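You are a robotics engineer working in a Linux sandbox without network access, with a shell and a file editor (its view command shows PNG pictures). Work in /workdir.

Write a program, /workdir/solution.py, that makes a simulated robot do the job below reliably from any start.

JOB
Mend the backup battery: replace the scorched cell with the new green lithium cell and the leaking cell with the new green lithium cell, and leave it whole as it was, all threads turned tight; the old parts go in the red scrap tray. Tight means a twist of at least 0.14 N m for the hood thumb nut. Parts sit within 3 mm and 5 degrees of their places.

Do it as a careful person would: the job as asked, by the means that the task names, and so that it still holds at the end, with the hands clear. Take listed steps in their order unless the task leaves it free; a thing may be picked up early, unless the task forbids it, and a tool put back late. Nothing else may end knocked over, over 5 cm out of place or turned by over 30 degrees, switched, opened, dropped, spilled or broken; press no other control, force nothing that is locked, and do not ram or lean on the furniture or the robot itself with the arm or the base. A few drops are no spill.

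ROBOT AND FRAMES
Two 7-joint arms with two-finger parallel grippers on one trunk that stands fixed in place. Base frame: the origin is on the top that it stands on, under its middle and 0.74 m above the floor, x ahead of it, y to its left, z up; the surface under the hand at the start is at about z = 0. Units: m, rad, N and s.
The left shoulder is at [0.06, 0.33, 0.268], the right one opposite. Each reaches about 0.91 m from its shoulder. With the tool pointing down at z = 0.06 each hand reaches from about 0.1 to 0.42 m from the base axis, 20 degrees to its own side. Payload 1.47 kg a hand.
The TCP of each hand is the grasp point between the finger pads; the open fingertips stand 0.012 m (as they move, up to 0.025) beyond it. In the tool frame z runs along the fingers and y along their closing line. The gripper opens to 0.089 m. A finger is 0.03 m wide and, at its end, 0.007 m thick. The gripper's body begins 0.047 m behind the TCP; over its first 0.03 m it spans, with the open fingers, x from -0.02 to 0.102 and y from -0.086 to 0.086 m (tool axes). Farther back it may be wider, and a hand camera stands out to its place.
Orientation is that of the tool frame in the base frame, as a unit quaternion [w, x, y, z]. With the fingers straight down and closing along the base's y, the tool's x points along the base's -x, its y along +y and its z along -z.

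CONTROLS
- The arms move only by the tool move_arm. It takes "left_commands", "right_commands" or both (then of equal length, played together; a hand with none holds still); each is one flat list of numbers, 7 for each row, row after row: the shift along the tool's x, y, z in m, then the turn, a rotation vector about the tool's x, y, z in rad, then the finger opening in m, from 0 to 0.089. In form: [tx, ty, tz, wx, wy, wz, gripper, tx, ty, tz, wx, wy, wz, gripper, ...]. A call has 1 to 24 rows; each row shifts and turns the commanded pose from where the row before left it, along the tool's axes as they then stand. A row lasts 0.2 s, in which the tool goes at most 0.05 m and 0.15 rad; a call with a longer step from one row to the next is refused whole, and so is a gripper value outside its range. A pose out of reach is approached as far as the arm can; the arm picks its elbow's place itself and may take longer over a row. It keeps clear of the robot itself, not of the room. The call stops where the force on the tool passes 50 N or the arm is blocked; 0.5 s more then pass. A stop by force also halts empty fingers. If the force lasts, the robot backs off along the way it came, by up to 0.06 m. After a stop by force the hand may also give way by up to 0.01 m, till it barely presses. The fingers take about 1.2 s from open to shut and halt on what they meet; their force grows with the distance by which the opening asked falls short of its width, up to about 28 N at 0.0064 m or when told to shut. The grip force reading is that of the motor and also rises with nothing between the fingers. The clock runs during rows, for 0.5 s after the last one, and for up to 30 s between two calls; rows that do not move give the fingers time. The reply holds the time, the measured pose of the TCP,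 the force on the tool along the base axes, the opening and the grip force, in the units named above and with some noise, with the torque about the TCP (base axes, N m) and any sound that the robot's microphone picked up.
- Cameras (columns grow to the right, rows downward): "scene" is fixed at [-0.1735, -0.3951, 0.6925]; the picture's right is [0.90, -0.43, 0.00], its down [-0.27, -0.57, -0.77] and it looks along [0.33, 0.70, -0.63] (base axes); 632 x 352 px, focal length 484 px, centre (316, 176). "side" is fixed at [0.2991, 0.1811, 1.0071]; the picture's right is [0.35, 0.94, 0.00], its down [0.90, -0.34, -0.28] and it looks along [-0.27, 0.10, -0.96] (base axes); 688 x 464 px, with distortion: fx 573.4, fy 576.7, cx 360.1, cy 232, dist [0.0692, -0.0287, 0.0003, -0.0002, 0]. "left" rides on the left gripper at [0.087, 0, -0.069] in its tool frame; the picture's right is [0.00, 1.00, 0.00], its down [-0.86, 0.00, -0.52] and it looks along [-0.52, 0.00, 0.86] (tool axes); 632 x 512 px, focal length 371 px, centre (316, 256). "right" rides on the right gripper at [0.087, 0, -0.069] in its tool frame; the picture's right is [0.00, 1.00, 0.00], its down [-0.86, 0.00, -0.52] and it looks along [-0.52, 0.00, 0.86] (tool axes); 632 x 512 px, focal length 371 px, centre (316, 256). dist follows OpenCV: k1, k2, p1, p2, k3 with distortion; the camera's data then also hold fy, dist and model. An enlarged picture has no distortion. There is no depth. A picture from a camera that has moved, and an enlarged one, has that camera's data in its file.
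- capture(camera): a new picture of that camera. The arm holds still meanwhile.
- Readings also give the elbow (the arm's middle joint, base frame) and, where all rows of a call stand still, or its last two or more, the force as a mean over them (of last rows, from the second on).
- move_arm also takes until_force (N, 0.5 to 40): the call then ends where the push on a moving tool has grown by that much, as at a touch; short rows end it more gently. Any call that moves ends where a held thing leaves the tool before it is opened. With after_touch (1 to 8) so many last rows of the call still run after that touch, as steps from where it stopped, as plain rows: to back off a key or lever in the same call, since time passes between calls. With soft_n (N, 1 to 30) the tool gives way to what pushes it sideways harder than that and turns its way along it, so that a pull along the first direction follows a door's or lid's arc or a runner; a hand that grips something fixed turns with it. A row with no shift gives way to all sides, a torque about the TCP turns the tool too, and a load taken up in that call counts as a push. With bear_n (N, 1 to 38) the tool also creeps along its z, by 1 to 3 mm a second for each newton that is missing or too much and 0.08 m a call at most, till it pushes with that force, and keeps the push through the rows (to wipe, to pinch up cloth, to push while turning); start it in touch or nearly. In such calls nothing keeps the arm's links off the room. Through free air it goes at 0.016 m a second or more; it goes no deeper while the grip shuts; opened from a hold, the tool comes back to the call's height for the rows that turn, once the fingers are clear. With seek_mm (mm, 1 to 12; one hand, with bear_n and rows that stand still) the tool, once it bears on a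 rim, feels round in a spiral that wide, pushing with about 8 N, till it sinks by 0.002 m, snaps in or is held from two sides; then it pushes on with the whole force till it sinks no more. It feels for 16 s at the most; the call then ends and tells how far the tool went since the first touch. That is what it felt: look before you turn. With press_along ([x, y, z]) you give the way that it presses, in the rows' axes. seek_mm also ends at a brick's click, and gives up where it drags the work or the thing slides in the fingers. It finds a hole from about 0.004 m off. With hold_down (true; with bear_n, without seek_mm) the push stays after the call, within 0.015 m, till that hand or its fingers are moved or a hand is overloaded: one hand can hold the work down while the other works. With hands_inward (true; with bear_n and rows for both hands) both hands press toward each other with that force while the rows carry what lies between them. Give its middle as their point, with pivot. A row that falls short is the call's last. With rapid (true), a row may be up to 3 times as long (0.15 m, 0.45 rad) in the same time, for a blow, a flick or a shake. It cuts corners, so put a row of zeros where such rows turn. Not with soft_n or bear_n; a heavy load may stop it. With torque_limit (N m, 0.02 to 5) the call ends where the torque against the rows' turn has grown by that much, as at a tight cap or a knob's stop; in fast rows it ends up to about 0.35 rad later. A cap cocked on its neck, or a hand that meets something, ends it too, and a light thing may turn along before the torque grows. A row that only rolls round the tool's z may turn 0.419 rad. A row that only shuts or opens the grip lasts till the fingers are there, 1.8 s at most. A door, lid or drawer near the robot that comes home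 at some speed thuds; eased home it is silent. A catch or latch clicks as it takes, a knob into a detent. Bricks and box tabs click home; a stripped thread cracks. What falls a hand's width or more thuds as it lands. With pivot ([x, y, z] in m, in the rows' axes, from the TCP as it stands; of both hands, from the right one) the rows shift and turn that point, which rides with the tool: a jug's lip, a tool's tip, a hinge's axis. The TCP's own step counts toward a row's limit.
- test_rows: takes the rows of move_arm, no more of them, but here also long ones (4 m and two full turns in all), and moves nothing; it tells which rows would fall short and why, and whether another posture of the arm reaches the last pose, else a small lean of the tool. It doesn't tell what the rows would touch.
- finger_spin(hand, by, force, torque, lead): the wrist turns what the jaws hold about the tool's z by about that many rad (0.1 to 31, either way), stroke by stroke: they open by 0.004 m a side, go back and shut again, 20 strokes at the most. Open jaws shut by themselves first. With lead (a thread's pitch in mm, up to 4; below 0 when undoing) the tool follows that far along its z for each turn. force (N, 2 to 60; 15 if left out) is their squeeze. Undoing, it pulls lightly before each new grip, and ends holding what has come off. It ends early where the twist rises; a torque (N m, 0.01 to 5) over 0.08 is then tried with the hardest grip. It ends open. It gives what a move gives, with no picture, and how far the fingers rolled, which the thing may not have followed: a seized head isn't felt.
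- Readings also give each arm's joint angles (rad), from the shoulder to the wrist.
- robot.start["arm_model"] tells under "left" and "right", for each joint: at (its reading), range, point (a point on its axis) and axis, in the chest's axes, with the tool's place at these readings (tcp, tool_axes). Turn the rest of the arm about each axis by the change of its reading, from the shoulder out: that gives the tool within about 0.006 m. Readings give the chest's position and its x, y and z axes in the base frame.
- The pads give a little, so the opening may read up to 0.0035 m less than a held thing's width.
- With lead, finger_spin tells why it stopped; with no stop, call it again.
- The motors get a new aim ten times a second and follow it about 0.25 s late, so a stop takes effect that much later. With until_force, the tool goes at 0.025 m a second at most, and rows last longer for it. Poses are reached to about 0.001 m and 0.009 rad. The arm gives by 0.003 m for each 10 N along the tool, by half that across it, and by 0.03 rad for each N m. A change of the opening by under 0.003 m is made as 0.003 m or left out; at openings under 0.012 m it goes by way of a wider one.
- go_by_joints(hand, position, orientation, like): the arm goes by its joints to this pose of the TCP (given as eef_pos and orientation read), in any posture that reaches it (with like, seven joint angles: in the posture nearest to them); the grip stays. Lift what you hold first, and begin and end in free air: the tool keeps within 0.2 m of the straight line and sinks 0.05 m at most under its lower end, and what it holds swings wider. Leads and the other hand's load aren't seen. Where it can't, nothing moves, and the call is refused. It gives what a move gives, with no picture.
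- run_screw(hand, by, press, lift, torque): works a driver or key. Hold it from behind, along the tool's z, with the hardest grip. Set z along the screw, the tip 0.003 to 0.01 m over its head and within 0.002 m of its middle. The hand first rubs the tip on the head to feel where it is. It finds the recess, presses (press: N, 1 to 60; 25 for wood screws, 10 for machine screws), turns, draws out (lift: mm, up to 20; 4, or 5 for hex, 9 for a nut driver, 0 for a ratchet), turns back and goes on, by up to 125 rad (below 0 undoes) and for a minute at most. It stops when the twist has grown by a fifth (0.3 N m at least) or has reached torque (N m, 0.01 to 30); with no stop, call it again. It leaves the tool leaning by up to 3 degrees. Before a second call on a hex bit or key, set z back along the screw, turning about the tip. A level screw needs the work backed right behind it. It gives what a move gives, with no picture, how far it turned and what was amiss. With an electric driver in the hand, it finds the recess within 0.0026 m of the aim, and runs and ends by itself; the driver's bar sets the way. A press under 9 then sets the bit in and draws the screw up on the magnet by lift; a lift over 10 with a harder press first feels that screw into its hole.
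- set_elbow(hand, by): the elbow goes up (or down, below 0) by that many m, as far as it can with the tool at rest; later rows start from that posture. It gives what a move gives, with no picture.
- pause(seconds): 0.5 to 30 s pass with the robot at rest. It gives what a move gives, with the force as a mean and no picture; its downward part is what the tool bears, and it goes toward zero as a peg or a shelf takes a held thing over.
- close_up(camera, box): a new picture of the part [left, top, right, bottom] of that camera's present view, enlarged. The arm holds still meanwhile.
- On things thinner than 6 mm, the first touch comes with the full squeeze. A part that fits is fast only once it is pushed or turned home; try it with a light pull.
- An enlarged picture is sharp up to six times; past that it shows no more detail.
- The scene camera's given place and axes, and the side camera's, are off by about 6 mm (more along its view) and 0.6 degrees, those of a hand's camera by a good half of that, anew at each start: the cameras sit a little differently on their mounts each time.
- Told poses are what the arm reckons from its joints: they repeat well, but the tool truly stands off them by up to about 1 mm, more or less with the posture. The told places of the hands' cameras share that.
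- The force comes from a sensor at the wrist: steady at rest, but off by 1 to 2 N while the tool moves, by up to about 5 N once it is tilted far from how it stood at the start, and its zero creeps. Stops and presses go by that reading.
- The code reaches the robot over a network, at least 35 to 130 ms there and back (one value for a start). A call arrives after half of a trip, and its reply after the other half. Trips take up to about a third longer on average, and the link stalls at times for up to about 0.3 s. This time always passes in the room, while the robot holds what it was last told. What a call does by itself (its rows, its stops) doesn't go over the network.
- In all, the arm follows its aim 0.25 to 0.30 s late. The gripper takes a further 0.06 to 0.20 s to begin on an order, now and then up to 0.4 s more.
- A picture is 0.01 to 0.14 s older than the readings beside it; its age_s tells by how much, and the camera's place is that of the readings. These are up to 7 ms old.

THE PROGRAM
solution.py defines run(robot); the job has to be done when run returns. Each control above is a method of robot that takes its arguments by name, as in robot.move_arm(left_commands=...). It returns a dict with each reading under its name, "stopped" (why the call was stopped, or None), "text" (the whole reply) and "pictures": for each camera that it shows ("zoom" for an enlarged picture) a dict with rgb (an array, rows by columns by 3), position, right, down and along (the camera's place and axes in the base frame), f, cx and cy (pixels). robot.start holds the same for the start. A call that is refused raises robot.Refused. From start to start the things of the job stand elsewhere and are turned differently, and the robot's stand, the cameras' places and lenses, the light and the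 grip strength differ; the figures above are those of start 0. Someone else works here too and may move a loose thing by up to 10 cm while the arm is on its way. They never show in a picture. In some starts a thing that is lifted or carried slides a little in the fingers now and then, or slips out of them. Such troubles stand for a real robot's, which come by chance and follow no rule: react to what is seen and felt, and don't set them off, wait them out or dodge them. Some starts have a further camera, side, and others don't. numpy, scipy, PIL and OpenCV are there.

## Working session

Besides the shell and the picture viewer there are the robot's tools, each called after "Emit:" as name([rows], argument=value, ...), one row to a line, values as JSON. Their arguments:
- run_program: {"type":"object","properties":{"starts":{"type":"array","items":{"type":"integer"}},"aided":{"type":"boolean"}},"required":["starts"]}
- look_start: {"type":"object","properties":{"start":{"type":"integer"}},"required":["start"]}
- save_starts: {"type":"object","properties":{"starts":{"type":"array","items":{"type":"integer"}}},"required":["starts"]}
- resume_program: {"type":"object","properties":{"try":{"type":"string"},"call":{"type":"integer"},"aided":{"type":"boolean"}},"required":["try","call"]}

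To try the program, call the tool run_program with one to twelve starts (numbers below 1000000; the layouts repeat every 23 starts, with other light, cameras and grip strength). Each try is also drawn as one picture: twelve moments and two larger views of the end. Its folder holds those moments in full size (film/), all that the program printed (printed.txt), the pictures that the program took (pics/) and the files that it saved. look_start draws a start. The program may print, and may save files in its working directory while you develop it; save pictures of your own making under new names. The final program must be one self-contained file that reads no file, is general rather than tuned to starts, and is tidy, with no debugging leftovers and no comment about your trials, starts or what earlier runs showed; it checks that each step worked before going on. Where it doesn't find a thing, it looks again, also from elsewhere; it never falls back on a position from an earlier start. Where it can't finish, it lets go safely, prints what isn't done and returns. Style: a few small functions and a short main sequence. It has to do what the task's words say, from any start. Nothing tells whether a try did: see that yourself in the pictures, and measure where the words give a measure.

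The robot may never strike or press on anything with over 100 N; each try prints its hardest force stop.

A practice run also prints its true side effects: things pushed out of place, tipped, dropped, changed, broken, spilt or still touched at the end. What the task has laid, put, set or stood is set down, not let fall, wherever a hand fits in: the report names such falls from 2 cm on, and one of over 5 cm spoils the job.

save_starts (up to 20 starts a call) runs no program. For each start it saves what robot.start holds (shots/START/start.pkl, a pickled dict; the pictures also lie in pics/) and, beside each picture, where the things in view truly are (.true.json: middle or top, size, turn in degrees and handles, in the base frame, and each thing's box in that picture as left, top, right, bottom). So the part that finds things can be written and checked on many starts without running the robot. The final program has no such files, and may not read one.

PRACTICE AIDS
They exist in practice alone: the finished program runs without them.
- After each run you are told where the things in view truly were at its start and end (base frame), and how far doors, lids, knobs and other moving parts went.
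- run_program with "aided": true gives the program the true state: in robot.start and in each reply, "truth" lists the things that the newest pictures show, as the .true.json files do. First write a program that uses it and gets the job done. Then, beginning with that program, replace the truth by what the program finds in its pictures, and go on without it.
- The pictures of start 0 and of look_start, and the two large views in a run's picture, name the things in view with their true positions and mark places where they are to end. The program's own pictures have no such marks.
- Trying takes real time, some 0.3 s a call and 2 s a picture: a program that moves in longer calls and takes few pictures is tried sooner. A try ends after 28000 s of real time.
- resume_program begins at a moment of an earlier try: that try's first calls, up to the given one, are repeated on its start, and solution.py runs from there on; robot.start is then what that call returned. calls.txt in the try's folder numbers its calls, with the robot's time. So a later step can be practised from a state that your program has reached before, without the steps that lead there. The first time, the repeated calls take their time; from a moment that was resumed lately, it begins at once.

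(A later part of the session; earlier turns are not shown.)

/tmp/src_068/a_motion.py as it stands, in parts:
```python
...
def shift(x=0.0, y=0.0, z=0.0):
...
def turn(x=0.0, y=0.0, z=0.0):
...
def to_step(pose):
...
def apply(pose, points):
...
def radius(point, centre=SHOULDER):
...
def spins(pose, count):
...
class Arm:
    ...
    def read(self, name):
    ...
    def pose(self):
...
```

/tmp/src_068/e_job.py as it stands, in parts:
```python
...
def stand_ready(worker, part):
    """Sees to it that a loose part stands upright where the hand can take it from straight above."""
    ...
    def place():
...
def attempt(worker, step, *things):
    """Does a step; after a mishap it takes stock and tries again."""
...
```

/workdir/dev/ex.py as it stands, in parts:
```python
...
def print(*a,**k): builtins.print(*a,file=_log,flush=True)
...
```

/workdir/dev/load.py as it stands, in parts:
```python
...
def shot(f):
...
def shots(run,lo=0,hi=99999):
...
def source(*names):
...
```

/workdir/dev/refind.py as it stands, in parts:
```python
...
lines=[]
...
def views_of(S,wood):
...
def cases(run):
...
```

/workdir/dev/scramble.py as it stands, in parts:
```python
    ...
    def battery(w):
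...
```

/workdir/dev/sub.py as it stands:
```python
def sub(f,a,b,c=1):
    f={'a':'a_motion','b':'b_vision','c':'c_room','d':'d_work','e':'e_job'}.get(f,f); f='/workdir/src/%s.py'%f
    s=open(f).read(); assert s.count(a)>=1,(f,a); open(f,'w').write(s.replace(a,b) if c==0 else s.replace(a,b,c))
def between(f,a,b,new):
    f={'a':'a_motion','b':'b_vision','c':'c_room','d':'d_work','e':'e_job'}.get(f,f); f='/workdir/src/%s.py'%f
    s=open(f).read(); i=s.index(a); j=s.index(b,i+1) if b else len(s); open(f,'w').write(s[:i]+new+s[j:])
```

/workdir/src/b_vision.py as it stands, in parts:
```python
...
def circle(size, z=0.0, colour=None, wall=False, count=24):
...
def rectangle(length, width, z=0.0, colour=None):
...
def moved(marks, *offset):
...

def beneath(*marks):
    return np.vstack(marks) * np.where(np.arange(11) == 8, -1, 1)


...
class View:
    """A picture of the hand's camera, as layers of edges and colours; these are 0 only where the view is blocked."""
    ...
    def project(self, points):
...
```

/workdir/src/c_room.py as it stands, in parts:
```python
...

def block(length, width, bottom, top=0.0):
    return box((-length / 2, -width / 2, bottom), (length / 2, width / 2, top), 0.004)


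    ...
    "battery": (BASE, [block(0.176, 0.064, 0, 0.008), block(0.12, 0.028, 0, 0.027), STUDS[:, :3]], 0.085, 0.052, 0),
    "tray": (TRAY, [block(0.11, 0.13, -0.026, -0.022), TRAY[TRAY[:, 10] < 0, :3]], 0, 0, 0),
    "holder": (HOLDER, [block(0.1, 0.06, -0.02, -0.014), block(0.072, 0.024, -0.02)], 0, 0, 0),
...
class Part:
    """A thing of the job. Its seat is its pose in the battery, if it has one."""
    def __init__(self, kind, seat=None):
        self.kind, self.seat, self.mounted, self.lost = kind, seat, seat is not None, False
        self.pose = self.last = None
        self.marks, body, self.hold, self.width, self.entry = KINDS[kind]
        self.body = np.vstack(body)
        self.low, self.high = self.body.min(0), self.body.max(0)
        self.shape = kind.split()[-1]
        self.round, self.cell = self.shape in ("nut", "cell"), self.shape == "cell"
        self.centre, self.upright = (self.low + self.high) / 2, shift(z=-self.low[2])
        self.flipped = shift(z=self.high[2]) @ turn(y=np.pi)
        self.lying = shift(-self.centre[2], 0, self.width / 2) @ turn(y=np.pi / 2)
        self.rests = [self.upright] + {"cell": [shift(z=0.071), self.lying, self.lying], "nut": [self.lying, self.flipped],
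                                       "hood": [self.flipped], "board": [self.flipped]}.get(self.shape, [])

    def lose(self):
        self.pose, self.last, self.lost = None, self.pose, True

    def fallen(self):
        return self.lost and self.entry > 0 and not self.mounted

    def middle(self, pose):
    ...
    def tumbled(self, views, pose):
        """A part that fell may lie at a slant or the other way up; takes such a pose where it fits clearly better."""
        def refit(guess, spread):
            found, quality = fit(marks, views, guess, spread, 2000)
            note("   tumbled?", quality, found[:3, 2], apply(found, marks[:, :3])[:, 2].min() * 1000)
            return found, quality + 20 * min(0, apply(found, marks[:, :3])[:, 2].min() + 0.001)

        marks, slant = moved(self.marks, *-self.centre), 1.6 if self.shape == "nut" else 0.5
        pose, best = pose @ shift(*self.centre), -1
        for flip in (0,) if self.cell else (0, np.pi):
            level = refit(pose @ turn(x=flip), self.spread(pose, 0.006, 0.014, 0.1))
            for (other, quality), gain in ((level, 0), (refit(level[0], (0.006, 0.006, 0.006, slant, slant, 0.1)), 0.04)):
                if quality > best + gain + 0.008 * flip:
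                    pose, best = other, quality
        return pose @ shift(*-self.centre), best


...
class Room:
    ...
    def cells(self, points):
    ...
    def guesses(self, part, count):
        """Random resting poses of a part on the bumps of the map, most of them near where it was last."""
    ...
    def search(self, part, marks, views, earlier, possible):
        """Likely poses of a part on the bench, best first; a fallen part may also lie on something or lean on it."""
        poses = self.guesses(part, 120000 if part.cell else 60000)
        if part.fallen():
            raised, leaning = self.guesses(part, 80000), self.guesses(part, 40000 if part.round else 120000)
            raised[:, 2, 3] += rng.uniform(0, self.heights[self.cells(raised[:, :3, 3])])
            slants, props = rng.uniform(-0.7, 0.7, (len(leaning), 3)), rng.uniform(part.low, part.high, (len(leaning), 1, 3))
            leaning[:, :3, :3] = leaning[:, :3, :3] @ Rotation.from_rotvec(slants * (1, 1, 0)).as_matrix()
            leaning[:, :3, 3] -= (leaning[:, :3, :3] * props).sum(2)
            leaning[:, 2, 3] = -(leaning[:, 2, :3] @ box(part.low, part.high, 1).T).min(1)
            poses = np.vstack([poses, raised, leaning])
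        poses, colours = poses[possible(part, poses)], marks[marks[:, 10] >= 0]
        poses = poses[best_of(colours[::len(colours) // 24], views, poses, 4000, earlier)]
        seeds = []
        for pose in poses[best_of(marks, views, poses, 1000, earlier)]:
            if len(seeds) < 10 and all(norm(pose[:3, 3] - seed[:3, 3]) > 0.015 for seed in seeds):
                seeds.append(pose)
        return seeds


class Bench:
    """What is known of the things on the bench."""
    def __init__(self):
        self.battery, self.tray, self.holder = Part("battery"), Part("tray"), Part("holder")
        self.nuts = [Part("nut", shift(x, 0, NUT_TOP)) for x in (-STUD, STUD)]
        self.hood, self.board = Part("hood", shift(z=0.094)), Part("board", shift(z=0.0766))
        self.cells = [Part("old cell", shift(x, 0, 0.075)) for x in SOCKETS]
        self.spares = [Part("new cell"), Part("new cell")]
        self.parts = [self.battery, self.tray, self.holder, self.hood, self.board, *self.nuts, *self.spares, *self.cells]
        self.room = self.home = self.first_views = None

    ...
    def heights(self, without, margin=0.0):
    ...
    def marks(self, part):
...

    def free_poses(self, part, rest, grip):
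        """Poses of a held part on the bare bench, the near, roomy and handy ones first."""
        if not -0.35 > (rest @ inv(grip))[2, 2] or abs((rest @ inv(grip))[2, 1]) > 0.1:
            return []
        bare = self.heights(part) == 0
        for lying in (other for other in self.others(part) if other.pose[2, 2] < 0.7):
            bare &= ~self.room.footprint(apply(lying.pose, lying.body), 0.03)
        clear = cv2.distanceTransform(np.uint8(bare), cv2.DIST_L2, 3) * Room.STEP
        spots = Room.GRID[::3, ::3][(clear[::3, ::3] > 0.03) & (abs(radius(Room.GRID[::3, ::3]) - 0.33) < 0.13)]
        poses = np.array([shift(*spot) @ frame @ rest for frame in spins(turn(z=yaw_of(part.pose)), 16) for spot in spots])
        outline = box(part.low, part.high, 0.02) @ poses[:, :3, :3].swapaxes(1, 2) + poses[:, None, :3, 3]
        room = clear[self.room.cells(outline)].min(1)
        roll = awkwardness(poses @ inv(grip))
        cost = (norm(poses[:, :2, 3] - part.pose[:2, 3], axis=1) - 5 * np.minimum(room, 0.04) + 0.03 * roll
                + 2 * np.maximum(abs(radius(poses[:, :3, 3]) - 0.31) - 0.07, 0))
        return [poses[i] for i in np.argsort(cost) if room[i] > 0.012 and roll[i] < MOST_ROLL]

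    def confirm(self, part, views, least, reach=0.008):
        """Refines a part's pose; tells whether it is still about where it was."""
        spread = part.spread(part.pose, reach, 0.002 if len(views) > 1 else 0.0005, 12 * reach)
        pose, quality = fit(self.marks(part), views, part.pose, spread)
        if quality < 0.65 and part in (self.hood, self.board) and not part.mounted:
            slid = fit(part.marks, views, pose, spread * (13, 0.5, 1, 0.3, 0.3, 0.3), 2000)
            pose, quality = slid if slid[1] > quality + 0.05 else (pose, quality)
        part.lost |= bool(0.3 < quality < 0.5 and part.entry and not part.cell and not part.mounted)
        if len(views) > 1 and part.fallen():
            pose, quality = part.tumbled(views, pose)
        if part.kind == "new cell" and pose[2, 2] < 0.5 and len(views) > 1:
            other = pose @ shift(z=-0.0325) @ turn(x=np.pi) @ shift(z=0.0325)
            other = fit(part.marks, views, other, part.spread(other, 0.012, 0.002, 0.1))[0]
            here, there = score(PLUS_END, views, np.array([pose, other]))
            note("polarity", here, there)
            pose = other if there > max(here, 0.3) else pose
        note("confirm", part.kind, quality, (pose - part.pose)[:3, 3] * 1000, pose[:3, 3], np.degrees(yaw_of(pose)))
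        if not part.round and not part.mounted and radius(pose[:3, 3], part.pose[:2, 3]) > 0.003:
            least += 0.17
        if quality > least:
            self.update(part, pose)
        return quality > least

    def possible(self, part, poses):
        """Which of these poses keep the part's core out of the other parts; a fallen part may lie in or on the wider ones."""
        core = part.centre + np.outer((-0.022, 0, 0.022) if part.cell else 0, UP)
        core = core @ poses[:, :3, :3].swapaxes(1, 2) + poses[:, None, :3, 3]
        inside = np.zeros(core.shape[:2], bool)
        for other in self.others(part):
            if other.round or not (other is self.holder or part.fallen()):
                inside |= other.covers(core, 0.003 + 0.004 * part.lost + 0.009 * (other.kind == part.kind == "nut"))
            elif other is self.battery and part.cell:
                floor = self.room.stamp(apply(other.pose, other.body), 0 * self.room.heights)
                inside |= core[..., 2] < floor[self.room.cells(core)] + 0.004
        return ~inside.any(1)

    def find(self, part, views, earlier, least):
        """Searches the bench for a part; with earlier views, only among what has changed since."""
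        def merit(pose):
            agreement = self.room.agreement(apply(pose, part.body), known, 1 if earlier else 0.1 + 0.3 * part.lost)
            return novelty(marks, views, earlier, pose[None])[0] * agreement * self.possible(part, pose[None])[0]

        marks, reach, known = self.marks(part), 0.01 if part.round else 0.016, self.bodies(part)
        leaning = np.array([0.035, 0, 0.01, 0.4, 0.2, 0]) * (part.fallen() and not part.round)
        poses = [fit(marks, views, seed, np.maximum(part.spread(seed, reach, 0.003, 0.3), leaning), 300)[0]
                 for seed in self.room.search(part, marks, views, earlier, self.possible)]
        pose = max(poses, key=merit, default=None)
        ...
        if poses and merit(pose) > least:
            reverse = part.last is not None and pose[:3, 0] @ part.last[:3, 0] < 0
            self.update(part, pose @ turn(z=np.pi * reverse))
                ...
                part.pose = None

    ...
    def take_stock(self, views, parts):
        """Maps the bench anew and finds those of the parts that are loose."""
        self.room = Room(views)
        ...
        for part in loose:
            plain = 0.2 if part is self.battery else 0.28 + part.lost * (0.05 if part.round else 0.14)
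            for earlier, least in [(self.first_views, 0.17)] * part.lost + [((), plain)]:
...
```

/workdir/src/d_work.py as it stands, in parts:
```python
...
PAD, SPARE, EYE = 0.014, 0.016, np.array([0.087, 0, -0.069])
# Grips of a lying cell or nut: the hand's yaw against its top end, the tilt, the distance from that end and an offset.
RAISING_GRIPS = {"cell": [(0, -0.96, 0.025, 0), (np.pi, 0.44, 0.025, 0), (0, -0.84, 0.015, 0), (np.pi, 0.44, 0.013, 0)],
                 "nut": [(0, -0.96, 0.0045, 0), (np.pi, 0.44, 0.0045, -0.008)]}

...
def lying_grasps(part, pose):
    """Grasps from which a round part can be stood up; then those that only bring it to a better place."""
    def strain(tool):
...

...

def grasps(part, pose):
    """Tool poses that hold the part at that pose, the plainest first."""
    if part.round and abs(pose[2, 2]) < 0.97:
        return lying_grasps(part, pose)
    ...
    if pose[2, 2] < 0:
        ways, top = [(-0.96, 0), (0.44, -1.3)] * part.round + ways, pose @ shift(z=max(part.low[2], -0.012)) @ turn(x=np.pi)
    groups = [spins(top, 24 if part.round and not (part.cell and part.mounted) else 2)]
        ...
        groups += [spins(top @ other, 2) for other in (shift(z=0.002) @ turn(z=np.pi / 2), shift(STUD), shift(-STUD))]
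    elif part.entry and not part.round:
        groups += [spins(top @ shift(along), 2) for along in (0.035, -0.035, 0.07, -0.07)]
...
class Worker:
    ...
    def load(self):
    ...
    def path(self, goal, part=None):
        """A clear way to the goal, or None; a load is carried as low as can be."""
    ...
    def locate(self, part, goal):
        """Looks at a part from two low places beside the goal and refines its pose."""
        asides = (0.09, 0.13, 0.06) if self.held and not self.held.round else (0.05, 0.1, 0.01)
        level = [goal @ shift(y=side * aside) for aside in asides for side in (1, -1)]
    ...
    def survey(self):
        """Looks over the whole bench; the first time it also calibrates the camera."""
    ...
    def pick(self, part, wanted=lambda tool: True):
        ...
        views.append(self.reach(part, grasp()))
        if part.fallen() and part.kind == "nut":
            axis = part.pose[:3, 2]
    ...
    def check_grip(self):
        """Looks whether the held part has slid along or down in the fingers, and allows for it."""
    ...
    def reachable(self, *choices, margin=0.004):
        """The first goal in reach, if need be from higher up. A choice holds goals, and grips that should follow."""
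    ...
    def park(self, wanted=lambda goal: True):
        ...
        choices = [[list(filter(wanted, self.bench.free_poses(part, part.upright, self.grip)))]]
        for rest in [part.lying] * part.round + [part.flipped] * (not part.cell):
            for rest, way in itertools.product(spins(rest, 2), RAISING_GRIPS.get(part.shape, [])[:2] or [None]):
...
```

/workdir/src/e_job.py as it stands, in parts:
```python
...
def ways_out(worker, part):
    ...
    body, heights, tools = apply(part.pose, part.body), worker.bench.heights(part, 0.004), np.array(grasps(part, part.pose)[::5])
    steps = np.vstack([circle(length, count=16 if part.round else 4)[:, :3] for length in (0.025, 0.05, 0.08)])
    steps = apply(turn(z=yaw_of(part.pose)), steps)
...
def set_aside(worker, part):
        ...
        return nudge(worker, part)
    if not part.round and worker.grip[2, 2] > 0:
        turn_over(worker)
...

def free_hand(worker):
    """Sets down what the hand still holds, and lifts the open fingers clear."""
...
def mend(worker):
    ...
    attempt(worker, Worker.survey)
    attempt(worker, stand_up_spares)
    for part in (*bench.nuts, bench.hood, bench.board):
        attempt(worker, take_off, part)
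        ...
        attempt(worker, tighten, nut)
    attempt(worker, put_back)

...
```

View /tmp/m.png

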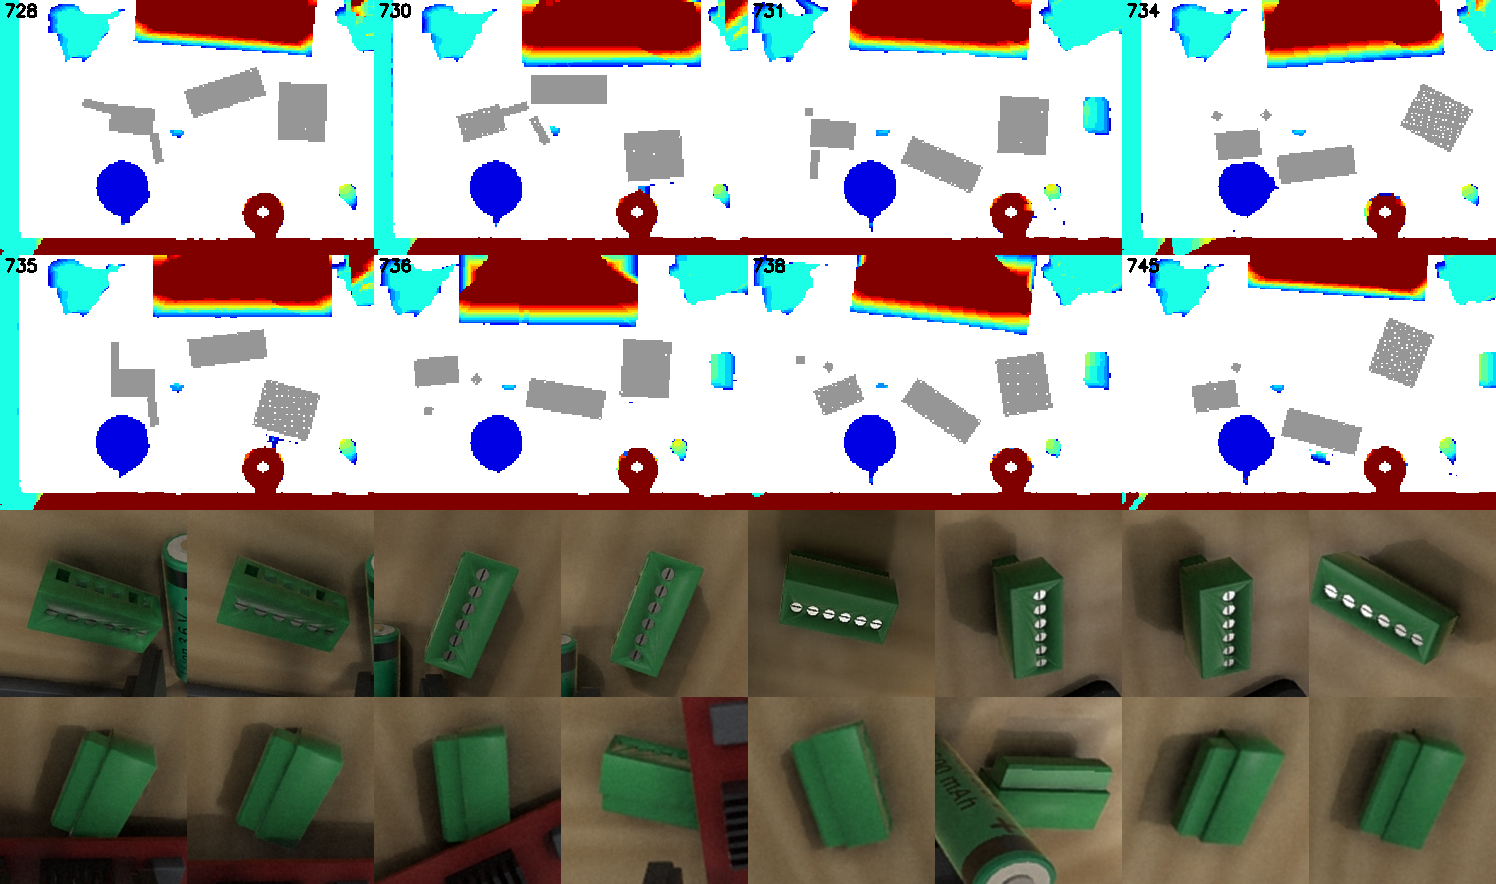

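```bash
cd /workdir && R=$(grep -l "left the tool" runs/*/log.txt | cut -d/ -f2 | tr '\n' ' '); python3 dev/knock.py $R 2>&1 | grep natural; grep -h -B0 "left the tool" runs/*/log.txt | grep -o "^#[0-9]* [0-9]*/[0-9]* move l [0-9]* [^p]*p\|in row [0-9]*" | paste - - | awk '{printf "%s/%s%s ", $NF,$5,($6~/until/?"u":"")}'
```

```text
/029_start16 natural   z 0.26 d 126 
/029_start16 natural   z 0.35 d 232 
/030_start17 natural   z 0.15 d 292 
s/030_start5 natural   z 0.15 d 187 
/033_start36 natural   z 0.11 d 96 
035_start111 natural   z 0.05 d 120 
035_start111 natural   z 0.18 d 120 
037_start109 natural   z 0.15 d 202 
038_start110 natural   z 0.19 d 235 
044_start132 natural   z 0.15 d 123 
044_start137 natural   z 0.08 d 114 
050_start140 natural   z 0.10 d 95 
050_start141 natural   z 0.15 d 83 
050_start147 natural   z 0.08 d 101 
054_start305 natural   z 0.13 d 90 
054_start312 natural   z 0.15 d 148 
054_start316 natural   z 0.05 d 259 
057_start407 natural   z 0.15 d 206 
058_start408 natural   z 0.14 d 370 
065_start639 natural   z 0.05 d 267 
065_start639 natural   z 0.18 d 313 
066_start600 natural   z 0.06 d 161 
066_start600 natural   z 0.15 d 217 
067_start615 natural   z 0.06 d 203 
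067_start615 natural   z 0.05 d 119 
067_start615 natural   z 0.18 d 175 
068_start707 natural   z 0.16 d 69 HIT 22
068_start722 natural   z 0.15 d 65 HIT 21 tipped
071_start731 natural   z 0.09 d 250 
4/row 3/row 19/24 p/956/686 11/row 5/23 p/314/321 6/row 2/2u 6/24 1/16 7/17 2/24 p/208/478 p/755/647 p/187/275 p/589/544 p/779/620 p/720/592 p/580/740 p/507/663 p/752/907 p/911/756 p/431/308 p/124/127 p/988/760 p/221/191 p/1250/1049 p/374/314 p/1058/1109 p/1401/1340 p/1216/778 p/474/388 p/854/780 15/ 
```

```bash
cd /workdir && grep -n "=====\|TROUBLE\|INJECT\|^confirm nut\|^confirm battery" runs/071_start738/log.txt | sed 's/\[[^]]*\] \[/[/' | cut -c1-110 | awk '{k=$1$2$4$5; sub(/^[0-9]+:/,"",k); if ($0 ~ /confirm/) {key=substr($2,1,3) sprintf("%.2f %.2f",substr($4,2),$5); if (!(key in s)) print; s[key]=1} else print}' | head -70; tail -22 runs/071_start738/log.txt | sed 's/ J \[[^]]*\]//' | cut -c1-200 | grep -v "in seat\|confirm"
```

```text
5:===== survey 0 @3
34:confirm battery 0.450 [0.1310 0.1671 0.0024] 55.817
50:confirm battery 0.541 [0.1313 0.1640 0.0002] 55.644
61:===== stand up spares 0 @60
69:===== take off nut 0 @72
100:confirm battery 0.415 [0.1998 0.1350 0.0005] 33.334
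109:confirm nut 0.629 [0.1386 0.0949 0.1073] 33.297
212:confirm nut 0.712 [0.2485 0.0751 0.0135] -71.238
215:===== take off nut 0 @218
222:confirm nut 0.604 [0.2638 0.1773 0.1086] 33.382
313:INJECT slip nut [0.2719 0.2100 0.1484]
317:TROUBLE the nut has left the fingers 
318:===== take off nut 1 @322
358:confirm nut 0.464 [0.2518 0.2865 0.0107] 5.611
371:confirm nut 0.650 [0.2613 0.2871 0.0111] -174.975
389:INJECT slip nut [0.2618 0.2805 0.0858]
393:TROUBLE the nut has left the fingers 
394:===== take off nut 2 @387
437:confirm nut 0.446 [0.2690 0.2876 0.0107] -136.940
479:confirm nut 0.736 [0.2634 0.2974 0.0115] -115.767
524:confirm nut 0.744 [0.2849 0.2922 0.0135] 86.575
531:===== take off hood 0 @504
573:===== take off board 0 @544
611:===== find bad cells 0 @580
620:===== scrap old cell 0 @587
663:===== mount new cell 0 @629
690:INJECT slip new cell [0.1880 0.1908 0.1562]
694:TROUBLE the new cell has left the fingers 
695:===== mount new cell 1 @663
739:confirm nut 0.663 [0.2859 0.2918 0.0139] 86.575
873:===== scrap old cell 0 @829
916:===== mount new cell 0 @871
964:===== mount board 0 @917
987:INJECT slip board [0.2422 0.0612 0.1508]
991:TROUBLE the board has left the fingers 
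992:===== mount board 1 @950
1034:confirm nut -0.035 [0.2892 0.2801 -0.0061] -93.425
1048:confirm nut 0.675 [0.3058 0.2021 0.0141] 14.949
1054:confirm nut 0.305 [0.1957 -0.0529 0.0555] 74.926
1088:INJECT slip board [0.2874 0.4001 0.0788]
1092:TROUBLE the board has left the fingers 
1093:===== mount board 2 @1019
1153:confirm nut 0.642 [0.2480 0.0739 0.0137] 24.724
1210:===== mount hood 0 @1110
1214:TROUBLE the arm stopped: stopped in row 2 (left hand): the arm was blocked (arm near the robot's body) 
1215:===== mount hood 1 @1118
1217:TROUBLE the arm stopped: stopped in row 5 (left hand): the arm was blocked (arm near the robot's body) 
1218:===== mount hood 2 @1120
1312:===== mount nut 0 @1210
1315:TROUBLE the nut is out of reach 
1316:===== mount nut 1 @1212
1367:TROUBLE the nut is out of reach 
1368:===== mount nut 2 @1254
1418:TROUBLE the nut is out of reach 
1419:===== mount nut 3 @1295
1468:TROUBLE the nut is out of reach 
1469:===== mount nut 4 @1335
1519:TROUBLE the nut is out of reach 
1520:===== mount nut 5 @1376
1569:TROUBLE the nut is out of reach 
1570:===== mount nut 6 @1416
1619:TROUBLE the nut is out of reach 
1620:===== mount nut 7 @1456
1670:TROUBLE the nut is out of reach 
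   tumbled? 0.650 [0.00 0.00 1.00] 0.954
   tumbled? 0.657 [0.08 -0.03 1.00] 0.676
   tumbled? 0.557 [0.00 -0.00 -1.00] 4.080
   tumbled? 0.569 [-0.05 -0.17 -0.99] -0.043
   tumbled? 0.611 [0.00 0.00 1.00] 0.819
   tumbled? 0.619 [0.07 0.00 1.00] 0.527
   tumbled? 0.536 [0.00 -0.00 -1.00] 2.113
   tumbled? 0.545 [-0.17 -0.02 -0.99] 0.456
find old cell (153 -13 61 up0.0: 0.13) (248 134 34 up-0.6: 0.10) (193 -72 12 up0.0: 0.10) (218 92 13 up-0.3: 0.01) (168 -26 75 up0.0: 0.00) (214 118 23 up-0.5: 0.00) (241 133 11 up-0.1: 0.00) (235 132
find old cell (199 -49 37 up1.0: 0.29) (198 -51 60 up0.0: 0.27) (169 -56 12 up0.0: 0.26) (148 10 9 up0.0: 0.24) (258 -181 9 up0.0: 0.22) (258 -181 8 up0.0: 0.22) (257 -188 6 up0.0: 0.21) (269 -196 7 u
#1496 2086/1542 move l 4 {'until_force': 12} p [0.2613, -0.1186, 0.3698] F [0.7, 0.8, -1.0] Tz 0.0 w 0.0383  stops so far: 2
#1497 2087/1543 move l 1  p [0.2614, -0.1185, 0.3697] F [0.5, 0.7, -0.9] Tz -0.01 w 0.0  stops so far: 2
TROUBLE the nut is out of reach 
#1498 2089/1544 move l 1  p [0.2615, -0.1185, 0.3696] F [0.5, 0.8, -0.9] Tz -0.01 w 0.016  stops so far: 2
#1499 2091/1545 move l 5 {'until_force': 12} p [0.2617, -0.118, 0.4093] F [-0.2, 0.7, -1.0] Tz -0.02 w 0.016  stops so far: 2
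#1500 2092/1545 move l 2  p [0.2621, -0.1183, 0.3408] F [0.1, 0.7, -1.0] Tz -0.02 w 0.016  stops so far: 2
```

```bash
cd /workdir && python3 - <<'E'
import glob,re,numpy as np
for pre in ('067','068','071'):
    Q={}
    for f in glob.glob(f'/workdir/runs/{pre}*/log.txt'):
        tag='';surv=False;k=0
        for l in open(f):
            if l.startswith('====='):
                tag=l.split()[1]
                if l.startswith('===== scrap old cell 0'): k+=1
            if l.startswith('in seat') or l.startswith('confirm tray') and prev.startswith('confirm battery'): surv=True
            if l.startswith('#'): surv=False
            if l.startswith('confirm old cell'):
                z=float(l.split('] [')[1].split(']')[0].split()[2]); Q.setdefault(('survey' if surv else 'close', 'mounted' if z>0.073 else 'tray' if z>0.06 else 'lying',k),[]).append(float(l.split()[3]))
            if l.startswith('   between') and tag=='scrap': Q.setdefault(('between','',k),[]).append(float(l.split()[1]))
            prev=l
    for k,v in sorted(Q.items()):
        if k[1]!='lying': print(pre,k,len(v),np.percentile(v,[0,10,50]).round(2))
E
```

```text
067 ('between', '', 1) 8 [0.56 0.56 0.6 ]
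067 ('between', '', 2) 7 [0.38 0.4  0.42]
067 ('close', 'mounted', 1) 8 [0.6  0.62 0.65]
067 ('close', 'mounted', 2) 7 [0.65 0.65 0.66]
067 ('close', 'tray', 1) 14 [0.7  0.71 0.75]
067 ('close', 'tray', 2) 14 [0.7  0.7  0.72]
068 ('between', '', 1) 12 [0.2  0.25 0.55]
068 ('between', '', 2) 14 [0.36 0.39 0.62]
068 ('close', 'mounted', 1) 6 [0.55 0.55 0.56]
068 ('close', 'mounted', 2) 6 [0.56 0.56 0.58]
068 ('close', 'tray', 1) 4 [0.4  0.42 0.46]
068 ('close', 'tray', 2) 19 [0.57 0.59 0.62]
068 ('survey', 'mounted', 2) 1 [0.51 0.51 0.51]
068 ('survey', 'tray', 1) 3 [0.44 0.44 0.46]
068 ('survey', 'tray', 2) 9 [0.25 0.38 0.48]
071 ('between', '', 1) 7 [0.5  0.5  0.51]
071 ('between', '', 2) 7 [0.37 0.38 0.44]
071 ('close', 'mounted', 1) 7 [0.58 0.59 0.6 ]
071 ('close', 'mounted', 2) 7 [0.53 0.54 0.56]
071 ('close', 'tray', 1) 14 [0.61 0.62 0.67]
071 ('close', 'tray', 2) 14 [0.59 0.59 0.62]
071 ('survey', 'tray', 1) 5 [0.46 0.46 0.47]
071 ('survey', 'tray', 2) 23 [0.26 0.33 0.46]
```

```bash
cd /workdir && cp -r src /tmp/src_071 && cat > /tmp/t_term.py <<'E'
import sys; sys.path.insert(0,'/workdir/dev')
from load import *
def note(*a,**k): pass
exec(source('a','b','c'))
def posed(marks, pose):
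    return np.c_[apply(pose, marks[:, :3]), marks[:, 3:6] @ pose[:3, :3].T, marks[:, 6:9] @ pose[:3, :3].T, marks[:, 9:]]
def face(length, width, pose):
    return posed(np.vstack([rectangle(length, width), rectangle(length - 0.004, width - 0.004, colour="green")]), pose)
def model(h=0.0145,t=0.004,L=0.032):
    return np.vstack([face(0.015, 0.034, shift()), *(moved(circle(0.0018, count=6), 0, y, 0) for y in np.arange(-2.5, 3) * 0.005),
      *(face(H, l, side @ shift(x, 0, z) @ turn(y=np.pi / 2)) for side in spins(shift(), 2) for H, l, x, z in ((h,0.034, 0.0075, -h/2), (0.022-h,L, t, -0.011-h/2)))])
C={}
for r in ('071_start728','071_start730','071_start745','068_start722','068_start707','068_start715'):
    for f in sorted(glob.glob(f'/workdir/runs/{r}/data/*.pkl')):
        d=pickle.load(open(f,'rb'))
        for o in d['truth'] or []:
            if 'terminal' in o['name'] and d['n' if 0 else 'tag']!='survey':
                p=d['pic']; q=np.array(o['centre'])-p['position']; Z=q@p['along']; u,v=p['f']*q@np.array(p['right'])/Z+p['cx'],p['f']*q@np.array(p['down'])/Z+p['cy']
                if 60<u<570 and 60<v<300: C.setdefault((r,tuple(o['centre']),o['yaw'],o['tilt']),[]).append((Z,f))
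out=[]; sets=[]
for k,v in C.items():
    v.sort()
    if len(v)<4 or v[2][0]>0.26: continue
    S=[shot(f) for Z,f in v[:4]]; View.mount=S[0]['state']['mount']; V=[View(d['pic'],d['state']['wood']) for d in S]
    M=moved(model(),0,0,0.011); res=[]
    for flip in ((1,-1) if k[3]>45 else (0,)):
        g=shift(*k[1])@turn(z=np.radians(k[2]+90))@turn(y=flip*np.pi/2); res.append(fit(M,V,g,(.003,.003,.003,.05,.05,.05),1500))
    p,q=max(res,key=lambda r:r[1]); print(k,[round(r[1],3) for r in res],((p[:3,3]-k[1])*1000).round(1)); sets.append((View.mount,V,p))
    for w in V[:2]:
        u,v_=w.project(p[:3,3]); Z=(inv(w.told)@p)[2,3]; s=250/(371*0.05/Z); im=cv2.warpAffine(w.rgb[...,::-1].copy(),np.array([[s,0,125-s*u],[0,s,125-s*v_]]),(250,250),flags=cv2.INTER_CUBIC)
        E=M[(M[:,10]<0)&(((w.told[:3,3]-apply(p,M[:,:3]))*(M[:,6:9]@p[:3,:3].T)).sum(1)>0)]
        for a in w.project(apply(p,E[:,:3])): cv2.circle(im,(int((a[0]-u)*s+125),int((a[1]-v_)*s+125)),1,(0,0,255),-1)
        out.append(im)
out=out[:18]
while len(out)%6: out.append(out[0]*0)
cv2.imwrite('/tmp/m.png',np.vstack([np.hstack(out[i:i+6]) for i in range(0,len(out),6)]))
for name,vals in dict(h=(0.013,0.014,0.015,0.016),t=(0.003,0.004,0.005,0.006),L=(0.028,0.030,0.032,0.034)).items():
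    r=[]
    for x in vals:
        M=moved(model(**{name:x}),0,0,0.011); s=[]
        for m,V,p in sets: View.mount=m; s.append(fit(M,V,p,(.001,.001,.001,.02,.02,.02),100)[1])
        r.append(round(np.mean(s),3))
    print(name,vals,r)
E
python3 /tmp/t_term.py
```

```text
('071_start728', (0.188, 0.202, 0.011), -92.0, 0) [np.float64(0.555)] [-0.3 -0.5 -0.3]
('071_start728', (0.171, 0.207, 0.008), -113.0, 48) [np.float64(0.491), np.float64(0.577)] [ 2.3 -0.8 -3. ]
('071_start730', (0.187, 0.18, 0.008), -97.0, 90) [np.float64(0.542), np.float64(0.637)] [0.4 1.2 0.1]
('071_start730', (0.191, 0.177, 0.008), -105.0, 90) [np.float64(0.533), np.float64(0.573)] [-0.3  0.8  0.8]
('071_start730', (0.191, 0.177, 0.008), -106.0, 90) [np.float64(0.539), np.float64(0.715)] [ 0.2  1.1 -0.3]
('071_start745', (0.188, 0.252, 0.011), -92.0, 0) [np.float64(0.655)] [-1.   0.9  0.9]
('071_start745', (0.206, 0.322, 0.008), -128.0, 90) [np.float64(0.615), np.float64(0.695)] [ 0.7 -0.   1. ]
('071_start745', (0.208, 0.324, 0.008), -127.0, 90) [np.float64(0.442), np.float64(0.558)] [-0.3  0.1  0.8]
('068_start707', (0.192, 0.194, 0.011), -95.0, 0) [np.float64(0.547)] [-0.3  0.6 -0.2]
('068_start707', (0.164, 0.187, 0.008), -24.0, 90) [np.float64(0.589), np.float64(0.686)] [-0.9  0.4 -1.4]
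('068_start715', (0.188, 0.302, 0.011), -92.0, 0) [np.float64(0.639)] [-1.6  0.2 -0.3]
h (0.013, 0.014, 0.015, 0.016) [np.float64(0.622), np.float64(0.631), np.float64(0.618), np.float64(0.614)]
t (0.003, 0.004, 0.005, 0.006) [np.float64(0.614), np.float64(0.624), np.float64(0.623), np.float64(0.614)]
L (0.028, 0.03, 0.032, 0.034) [np.float64(0.599), np.float64(0.608), np.float64(0.624), np.float64(0.62)]
```

View /tmp/m.png

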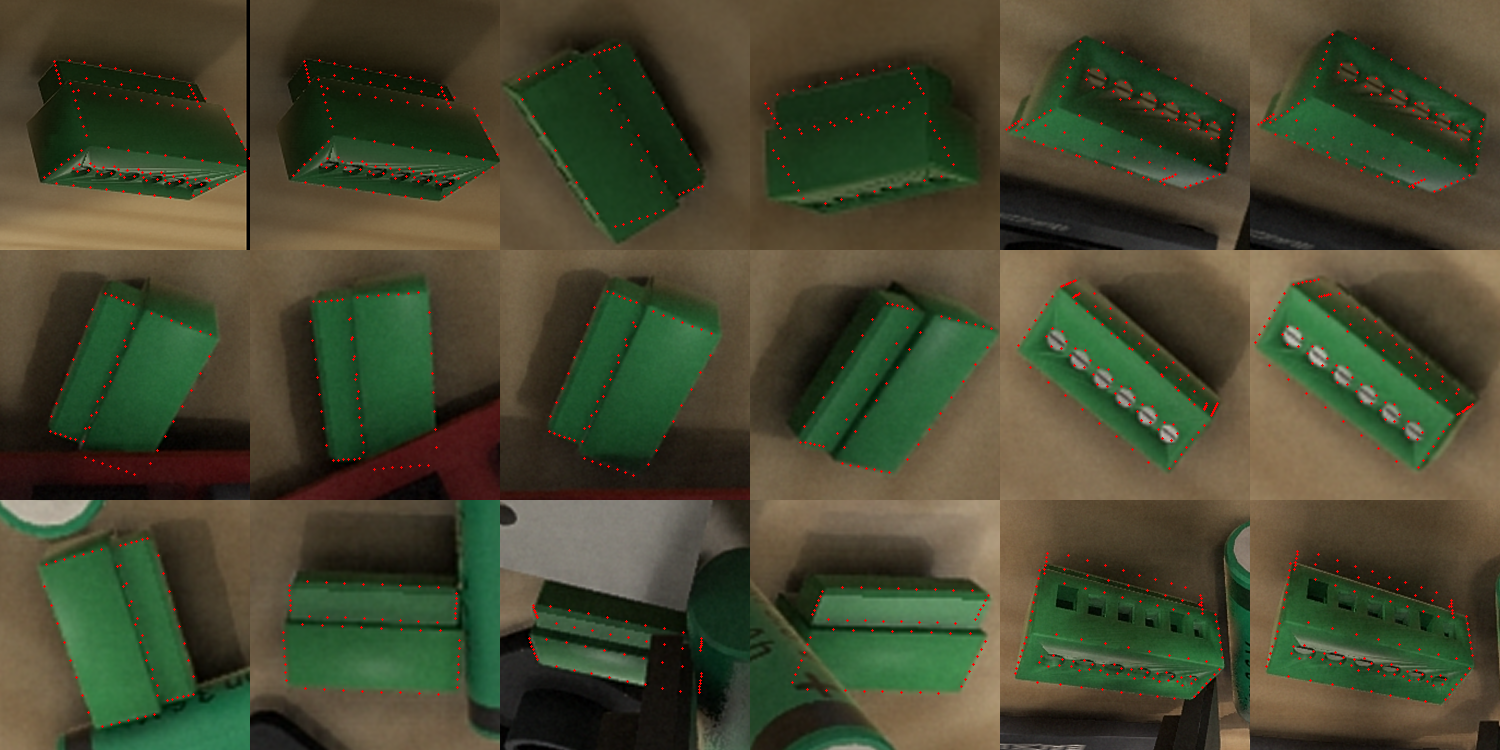

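```bash
cd /workdir && export PYTHONPATH=dev:$PYTHONPATH && python3 - <<'E'
from sub import *
sub('b','''def beneath(*marks):''','''def face(length, width, colour, pose):
    """The marks of a plain rectangular face at that pose."""
    marks = np.vstack([rectangle(length, width), rectangle(length - 0.004, width - 0.004, colour=colour)])
    return np.c_[apply(pose, marks[:, :3]), marks[:, 3:6] @ pose[:3, :3].T, marks[:, 6:9] @ pose[:3, :3].T, marks[:, 9:]]


def beneath(*marks):''')
sub('c','''

def block(''','''TERMINAL = np.vstack([face(0.015, 0.034, "green", shift()),
                      *(moved(circle(0.0018, count=6), 0, y, 0) for y in np.arange(-2.5, 3) * 0.005),
                      *(face(height, width, "green", side @ shift(x, 0, z) @ turn(y=np.pi / 2)) for side in spins(shift(), 2)
                        for height, width, x, z in ((0.014, 0.034, 0.0075, -0.007), (0.008, 0.032, 0.004, -0.018)))])


def block(''')
sub('c','''    "tray": (TRAY''','''    "terminal": (TERMINAL, [block(0.015, 0.034, -0.022)], -0.002, 0.034, 0),
    "tray": (TRAY''')
between('c','''        self.round, self.cell =''','''    def lose(self)''','''        self.round, self.cell = self.shape in ("nut", "cell"), self.shape == "cell"
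        self.long, self.small = kind in ("hood", "board"), self.round or kind == "terminal"
        self.centre, self.upright = (self.low + self.high) / 2, shift(z=-self.low[2])
        self.axis = np.eye(3)[np.argmax((self.high - self.low)[:2])]
        self.flipped = shift(z=self.high[2]) @ turn(y=np.pi)
        self.lying = shift(-self.centre[2], 0, self.width / 2 if self.round else self.high[0]) @ turn(y=np.pi / 2)
        self.rests = [self.upright] + {"cell": [shift(z=0.071), self.lying, self.lying], "nut": [self.lying, self.flipped],
                                       "terminal": [self.lying]}.get(self.shape, [self.flipped] * self.long)

''')
sub('c','''return self.lost and self.entry > 0 and not self.mounted''','''return self.lost and (self.long or self.small) and not self.mounted''')
sub('c','''1.6 if self.shape == "nut" else 0.5''','''0.5 if self.cell or self.long else 1.6''')
sub('c','''refit(pose @ turn(x=flip),''','''refit(pose @ turn(*self.axis * flip),''')
sub('c','''self.guesses(part, 40000 if part.round else 120000)''','''self.guesses(part, 120000 if part.long else 40000)''')
sub('c','''        self.battery, self.tray, self.holder = Part("battery"), Part("tray"), Part("holder")''','''        self.battery, self.tray, self.holder, self.terminal = map(Part, ("battery", "tray", "holder", "terminal"))''')
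sub('c','''*self.nuts, *self.spares, *self.cells]
''','''*self.nuts, *self.spares, *self.cells,
                      self.terminal]
''')
sub('c','''quality < 0.65 and part in (self.hood, self.board) and not part.mounted''','''quality < 0.65 and part.long and not part.mounted''')
sub('c','''        if not part.round and not part.mounted and radius(''','''        if not part.small and not part.mounted and radius(''')
sub('c','''            if other.round or not (other is''','''            if other.small or not (other is''')
sub('c','''0.01 if part.round else 0.016''','''0.01 if part.small else 0.016''')
sub('c''',"(part.fallen() and not part.round)","(part.fallen() and part.long)")
sub('c','''pose[:3, 0] @ part.last[:3, 0] < 0''','''(pose[:3, :3] @ part.axis) @ (part.last[:3, :3] @ part.axis) < 0''')
sub('c','''(0.05 if part.round else 0.14)''','''(0.05 if part.small else 0.14)''')
sub('d','''                 "nut": [(0, -0.96, 0.0045, 0), (np.pi, 0.44, 0.0045, -0.008)]}''','''                 "nut": [(0, -0.96, 0.0045, 0), (np.pi, 0.44, 0.0045, -0.008)],
                 "terminal": [(0, -0.96, 0.007, 0), (0, -0.7, 0.007, 0), (np.pi, 0.44, 0.007, -0.004)]}''')
sub('d','''# Grips of a lying cell or nut:''','''# Grips of a small part that lies:''')
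sub('d','''which a round part can''','''which a small part can''')
sub('d','''    if part.round and abs(pose[2, 2]) < 0.97:''','''    if part.small and abs(pose[2, 2]) < 0.97:''')
sub('d','''(0.44, -1.3)] * part.round''','''(0.44, -1.3)] * part.small''')
sub('d','''    elif part.entry and not part.round:''','''    elif part.long:''')
sub('d','''if self.held and not self.held.round else''','''if self.held and not self.held.small else''')
sub('d','''[part.lying] * part.round +''','''[part.lying] * part.small +''')
sub('d','''if part.fallen() and part.kind == "nut":''','''if part.fallen() and part.small and not part.cell:''')
sub('e','''count=16 if part.round else 4''','''count=16 if part.small else 4''')
sub('e','''    if not part.round and worker.grip[2, 2] > 0:''','''    if part.long and worker.grip[2, 2] > 0:''')
sub('e','''def free_hand(worker):''','''def stand_back(worker, part, home):
    """Stands a thing that a falling part has struck back at or near its place."""
    def at_home(pose):
        step = to_step(inv(home) @ pose)
        return norm(step[:3]) < 0.042 and norm(step[3:5]) < 0.2 and abs(step[5]) < 0.42

    if part.pose is None:
        worker.survey()
    if part.pose is None or at_home(part.pose):
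        return
    steps = np.vstack([circle(length, count=12)[:, :3] for length in (0.012, 0.024, 0.036)])
    goals = [home @ shift(*step) @ turn(z=angle) for step in steps for angle in (0, 0.3, -0.3)]
    goals = [goal for goal in goals if worker.bench.fits(part, goal)]
    stand_ready(worker, part)
    worker.pick(part, lambda tool: any(worker.path(goal @ inv(part.pose) @ tool, part) for goal in goals[::4]))
    worker.check_grip()
    worker.put(worker.reachable([goals]))


def free_hand(worker):''')
sub('e','''    attempt(worker, stand_up_spares)
''','''    terminal_home = bench.terminal.pose
    attempt(worker, stand_up_spares)
''')
sub('e','''    attempt(worker, put_back)''','''    if terminal_home is not None:
        attempt(worker, stand_back, bench.terminal, terminal_home)
    attempt(worker, put_back)''')
sub('c','''    def free_poses(self''','''    def fits(self, part, pose):
        """Whether a part has the bench to itself at that pose, also with the battery back in its place."""
        points = apply(pose, part.body)
        under_battery = self.home is not None and (abs(apply(inv(self.home), points))[:, :2] < self.battery.high[:2] + 0.01).all(1).any()
        return not under_battery and not self.heights(part, 0.008)[self.room.cells(points)].any()

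    def free_poses(self''')
E
grep -n "\.round\|\.entry" src/*.py | cut -c1-170
cat > /tmp/t_tfind.py <<'E'
import sys; runs=sys.argv[1:]; sys.argv=sys.argv[:1]; exec(open('/workdir/dev/refind.py').read())
for run in runs:
    S=[d for d in shots(run,0,70) if d['tag']=='survey']; s=pickle.load(open(f'/workdir/runs/{run}/data/after_00.pk','rb')); View.mount=s['mount']
    V=views_of(S,s['wood']); b=Bench()
    for p,q in zip(b.parts,s['parts']): p.pose,p.mounted,p.seat=q['pose'],q['mounted'],q['seat']
    lines.clear(); t=b.terminal; b.take_stock(V,[t]); T=[o for d in S for o in d['truth'] if 'terminal' in o['name']][0]
    print(run,t.pose is not None and ((t.middle(t.pose)-T['centre'])*1000).round(1),' | '.join(lines),flush=True)
    home=t.pose
    for kind,caps in list(cases(run))[-1:]:
        S=[shot(f'/workdir/runs/{run}/data/%04d.pkl'%n) for n in caps]; st=S[-1]['state']; V=views_of(S,st['wood'])
        for p,(k,pose,m,seat) in zip(b.parts,st['parts']): p.pose,p.mounted,p.seat=pose,m,seat
        lines.clear(); b.take_stock(V,[t]); T=[o for d in S for o in d['truth'] if 'terminal' in o['name']][0]
        print('   later',T['tilt'],T['yaw'],t.pose is not None and (((t.middle(t.pose)-T['centre'])*1000).round(1),t.pose[:3,2].round(2),to_step(inv(home)@t.pose)[3:].round(2)),' | '.join(lines),flush=True)
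E
(python3 /tmp/t_tfind.py 071_start728 071_start730 071_start731 071_start734 068_start722 068_start701 > /tmp/a.txt 2>&1 & python3 /tmp/t_tfind.py 071_start735 071_start736 071_start738 071_start745 068_start707 068_start715 >/tmp/b.txt 2>&1; wait); cat /tmp/a.txt /tmp/b.txt | cut -c1-230
```

```text
src/c_room.py:56:        self.marks, body, self.hold, self.width, self.entry = KINDS[kind]
src/c_room.py:60:        self.round, self.cell = self.shape in ("nut", "cell"), self.shape == "cell"
src/c_room.py:61:        self.long, self.small = kind in ("hood", "board"), self.round or kind == "terminal"
src/c_room.py:65:        self.lying = shift(-self.centre[2], 0, self.width / 2 if self.round else self.high[0]) @ turn(y=np.pi / 2)
src/c_room.py:83:        if grip[2, 2] > 0 and not self.round:
src/c_room.py:101:        return np.r_[sideways + level * (upward - sideways), level * turning * (not self.round or level[2] < 0.5)]
src/c_room.py:144:        index = np.round((points[..., :2] - self.CORNER) / self.STEP).astype(int).clip(0, np.subtract(self.SHAPE, 1))
src/c_room.py:263:        part.lost |= bool(0.3 < quality < 0.5 and part.entry and not part.cell and not part.mounted)
src/d_work.py:42:    groups = [spins(top, 24 if part.round and not (part.cell and part.mounted) else 2)]
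src/d_work.py:213:            askew, step = np.arctan2(-self.grip[1, 0], self.grip[1, 1]), np.pi if part.round else np.pi / 2
src/d_work.py:225:        self.rise(0.012 + part.entry)
src/d_work.py:289:        self.descend(shift(z=0.006 + part.entry if seated else 0.003 + slack) @ tool)
src/e_job.py:147:    if part.round and abs(part.pose[2, 2]) < 0.3 and abs(part.pose[:3, 2] @ ahead) < 0.4:
src/e_job.py:227:                and (part.round or worker.path(battery.pose @ part.seat @ inv(part.pose) @ tool, battery)))
src/e_job.py:232:    if worker.check_grip() and part.round:
071_start728 [-1.  -0.5 -0.7] (187 201 10 up1.0: 0.42) (190 201 10 up0.0: 0.34) (183 202 10 up0.0: 0.33) | q0.42
   later 48 -113.0 (array([ 0.4, -0.3, -0.1]), array([-0.7 ,  0.28,  0.66]), array([ 0.12,  0.85, -0.41])) q0.32 | (172 207 14 up-0.6: 0.35) (169 208 8 up0.4: 0.33) (171 207 4 up0.0: 0.32) | q0.54
071_start730 [-0.5  1.5 -0.4] (191 196 10 up1.0: 0.50) (187 197 10 up0.0: 0.44) (192 205 10 up1.0: 0.42) | q0.50
   later 90 -106.0 (array([ 2.4, 10.3,  0.6]), array([0., 0., 1.]), array([ 0. ,  0. , -0.1])) q0.36
071_start731 [-0.8  0.8 -0.6] (187 303 10 up1.0: 0.47) (190 303 10 up0.0: 0.35) (207 -175 13 up1.0: 0.27) | q0.47
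   later 0 -92.0 (array([-0.9,  0.8, -0.6]), array([0., 0., 1.]), array([0.  , 0.  , 0.01])) q0.48
071_start734 [-0.6 -0.7 -0.4] (187 201 11 up1.0: 0.55) (187 197 10 up1.0: 0.45) (191 200 10 up0.0: 0.40) | q0.55
   later 0 -92.0 (array([-0.3, -0.5, -0.1]), array([0., 0., 1.]), array([0.  , 0.  , 0.01])) q0.54
068_start722 [-0.4 -1.2 -0.5] (188 251 10 up1.0: 0.55) (191 252 10 up0.0: 0.45) (183 251 10 up0.0: 0.43) | q0.55
   later 90 -92.0 (array([ 0.4, -1.7,  0.2]), array([-1.  ,  0.06,  0.  ]), array([-0.03, -1.57, -0.03])) q0.27 | (167 251 8 up0.0: 0.46) (161 252 4 up0.0: 0.33) (166 252 8 up0.0: 0.33) | q0.63
068_start701 [-0.7  0.4 -0.5] (187 302 11 up1.0: 0.41) (249 -174 14 up1.0: 0.26) (207 -174 14 up1.0: 0.26) | q0.42
   later 0 -92.0 (array([-1.1,  0.4, -0.9]), array([0., 0., 1.]), array([ 0.  ,  0.  , -0.03])) q0.55
071_start735 [-0.3  0.2 -1.1] (188 202 10 up1.0: 0.45) (191 201 10 up0.0: 0.37) (191 201 10 up0.0: 0.37) | q0.45
   later 0 -92.0 (array([-0.2,  0.1, -1.2]), array([0., 0., 1.]), array([ 0.,  0., -0.])) q0.54
071_start736 False (206 -176 14 up1.0: 0.26) (183 301 10 up0.0: 0.25) (249 -181 14 up1.0: 0.25)
Traceback (most recent call last):
ValueError: not enough values to unpack (expected 2, got 0)

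During handling of the above exception, another exception occurred:

Traceback (most recent call last):
  File "/tmp/t_tfind.py", line 13, in <module>
    print('   later',T['tilt'],T['yaw'],t.pose is not None and (((t.middle(t.pose)-T['centre'])*1000).round(1),t.pose[:3,2].round(2),to_step(inv(home)@t.pose)[3:].round(2)),' | '.join(lines),flush=True)
                                                                                                                                             ~~~^^^^^^
numpy.linalg.LinAlgError: 0-dimensional array given. Array must be at least two-dimensional
```

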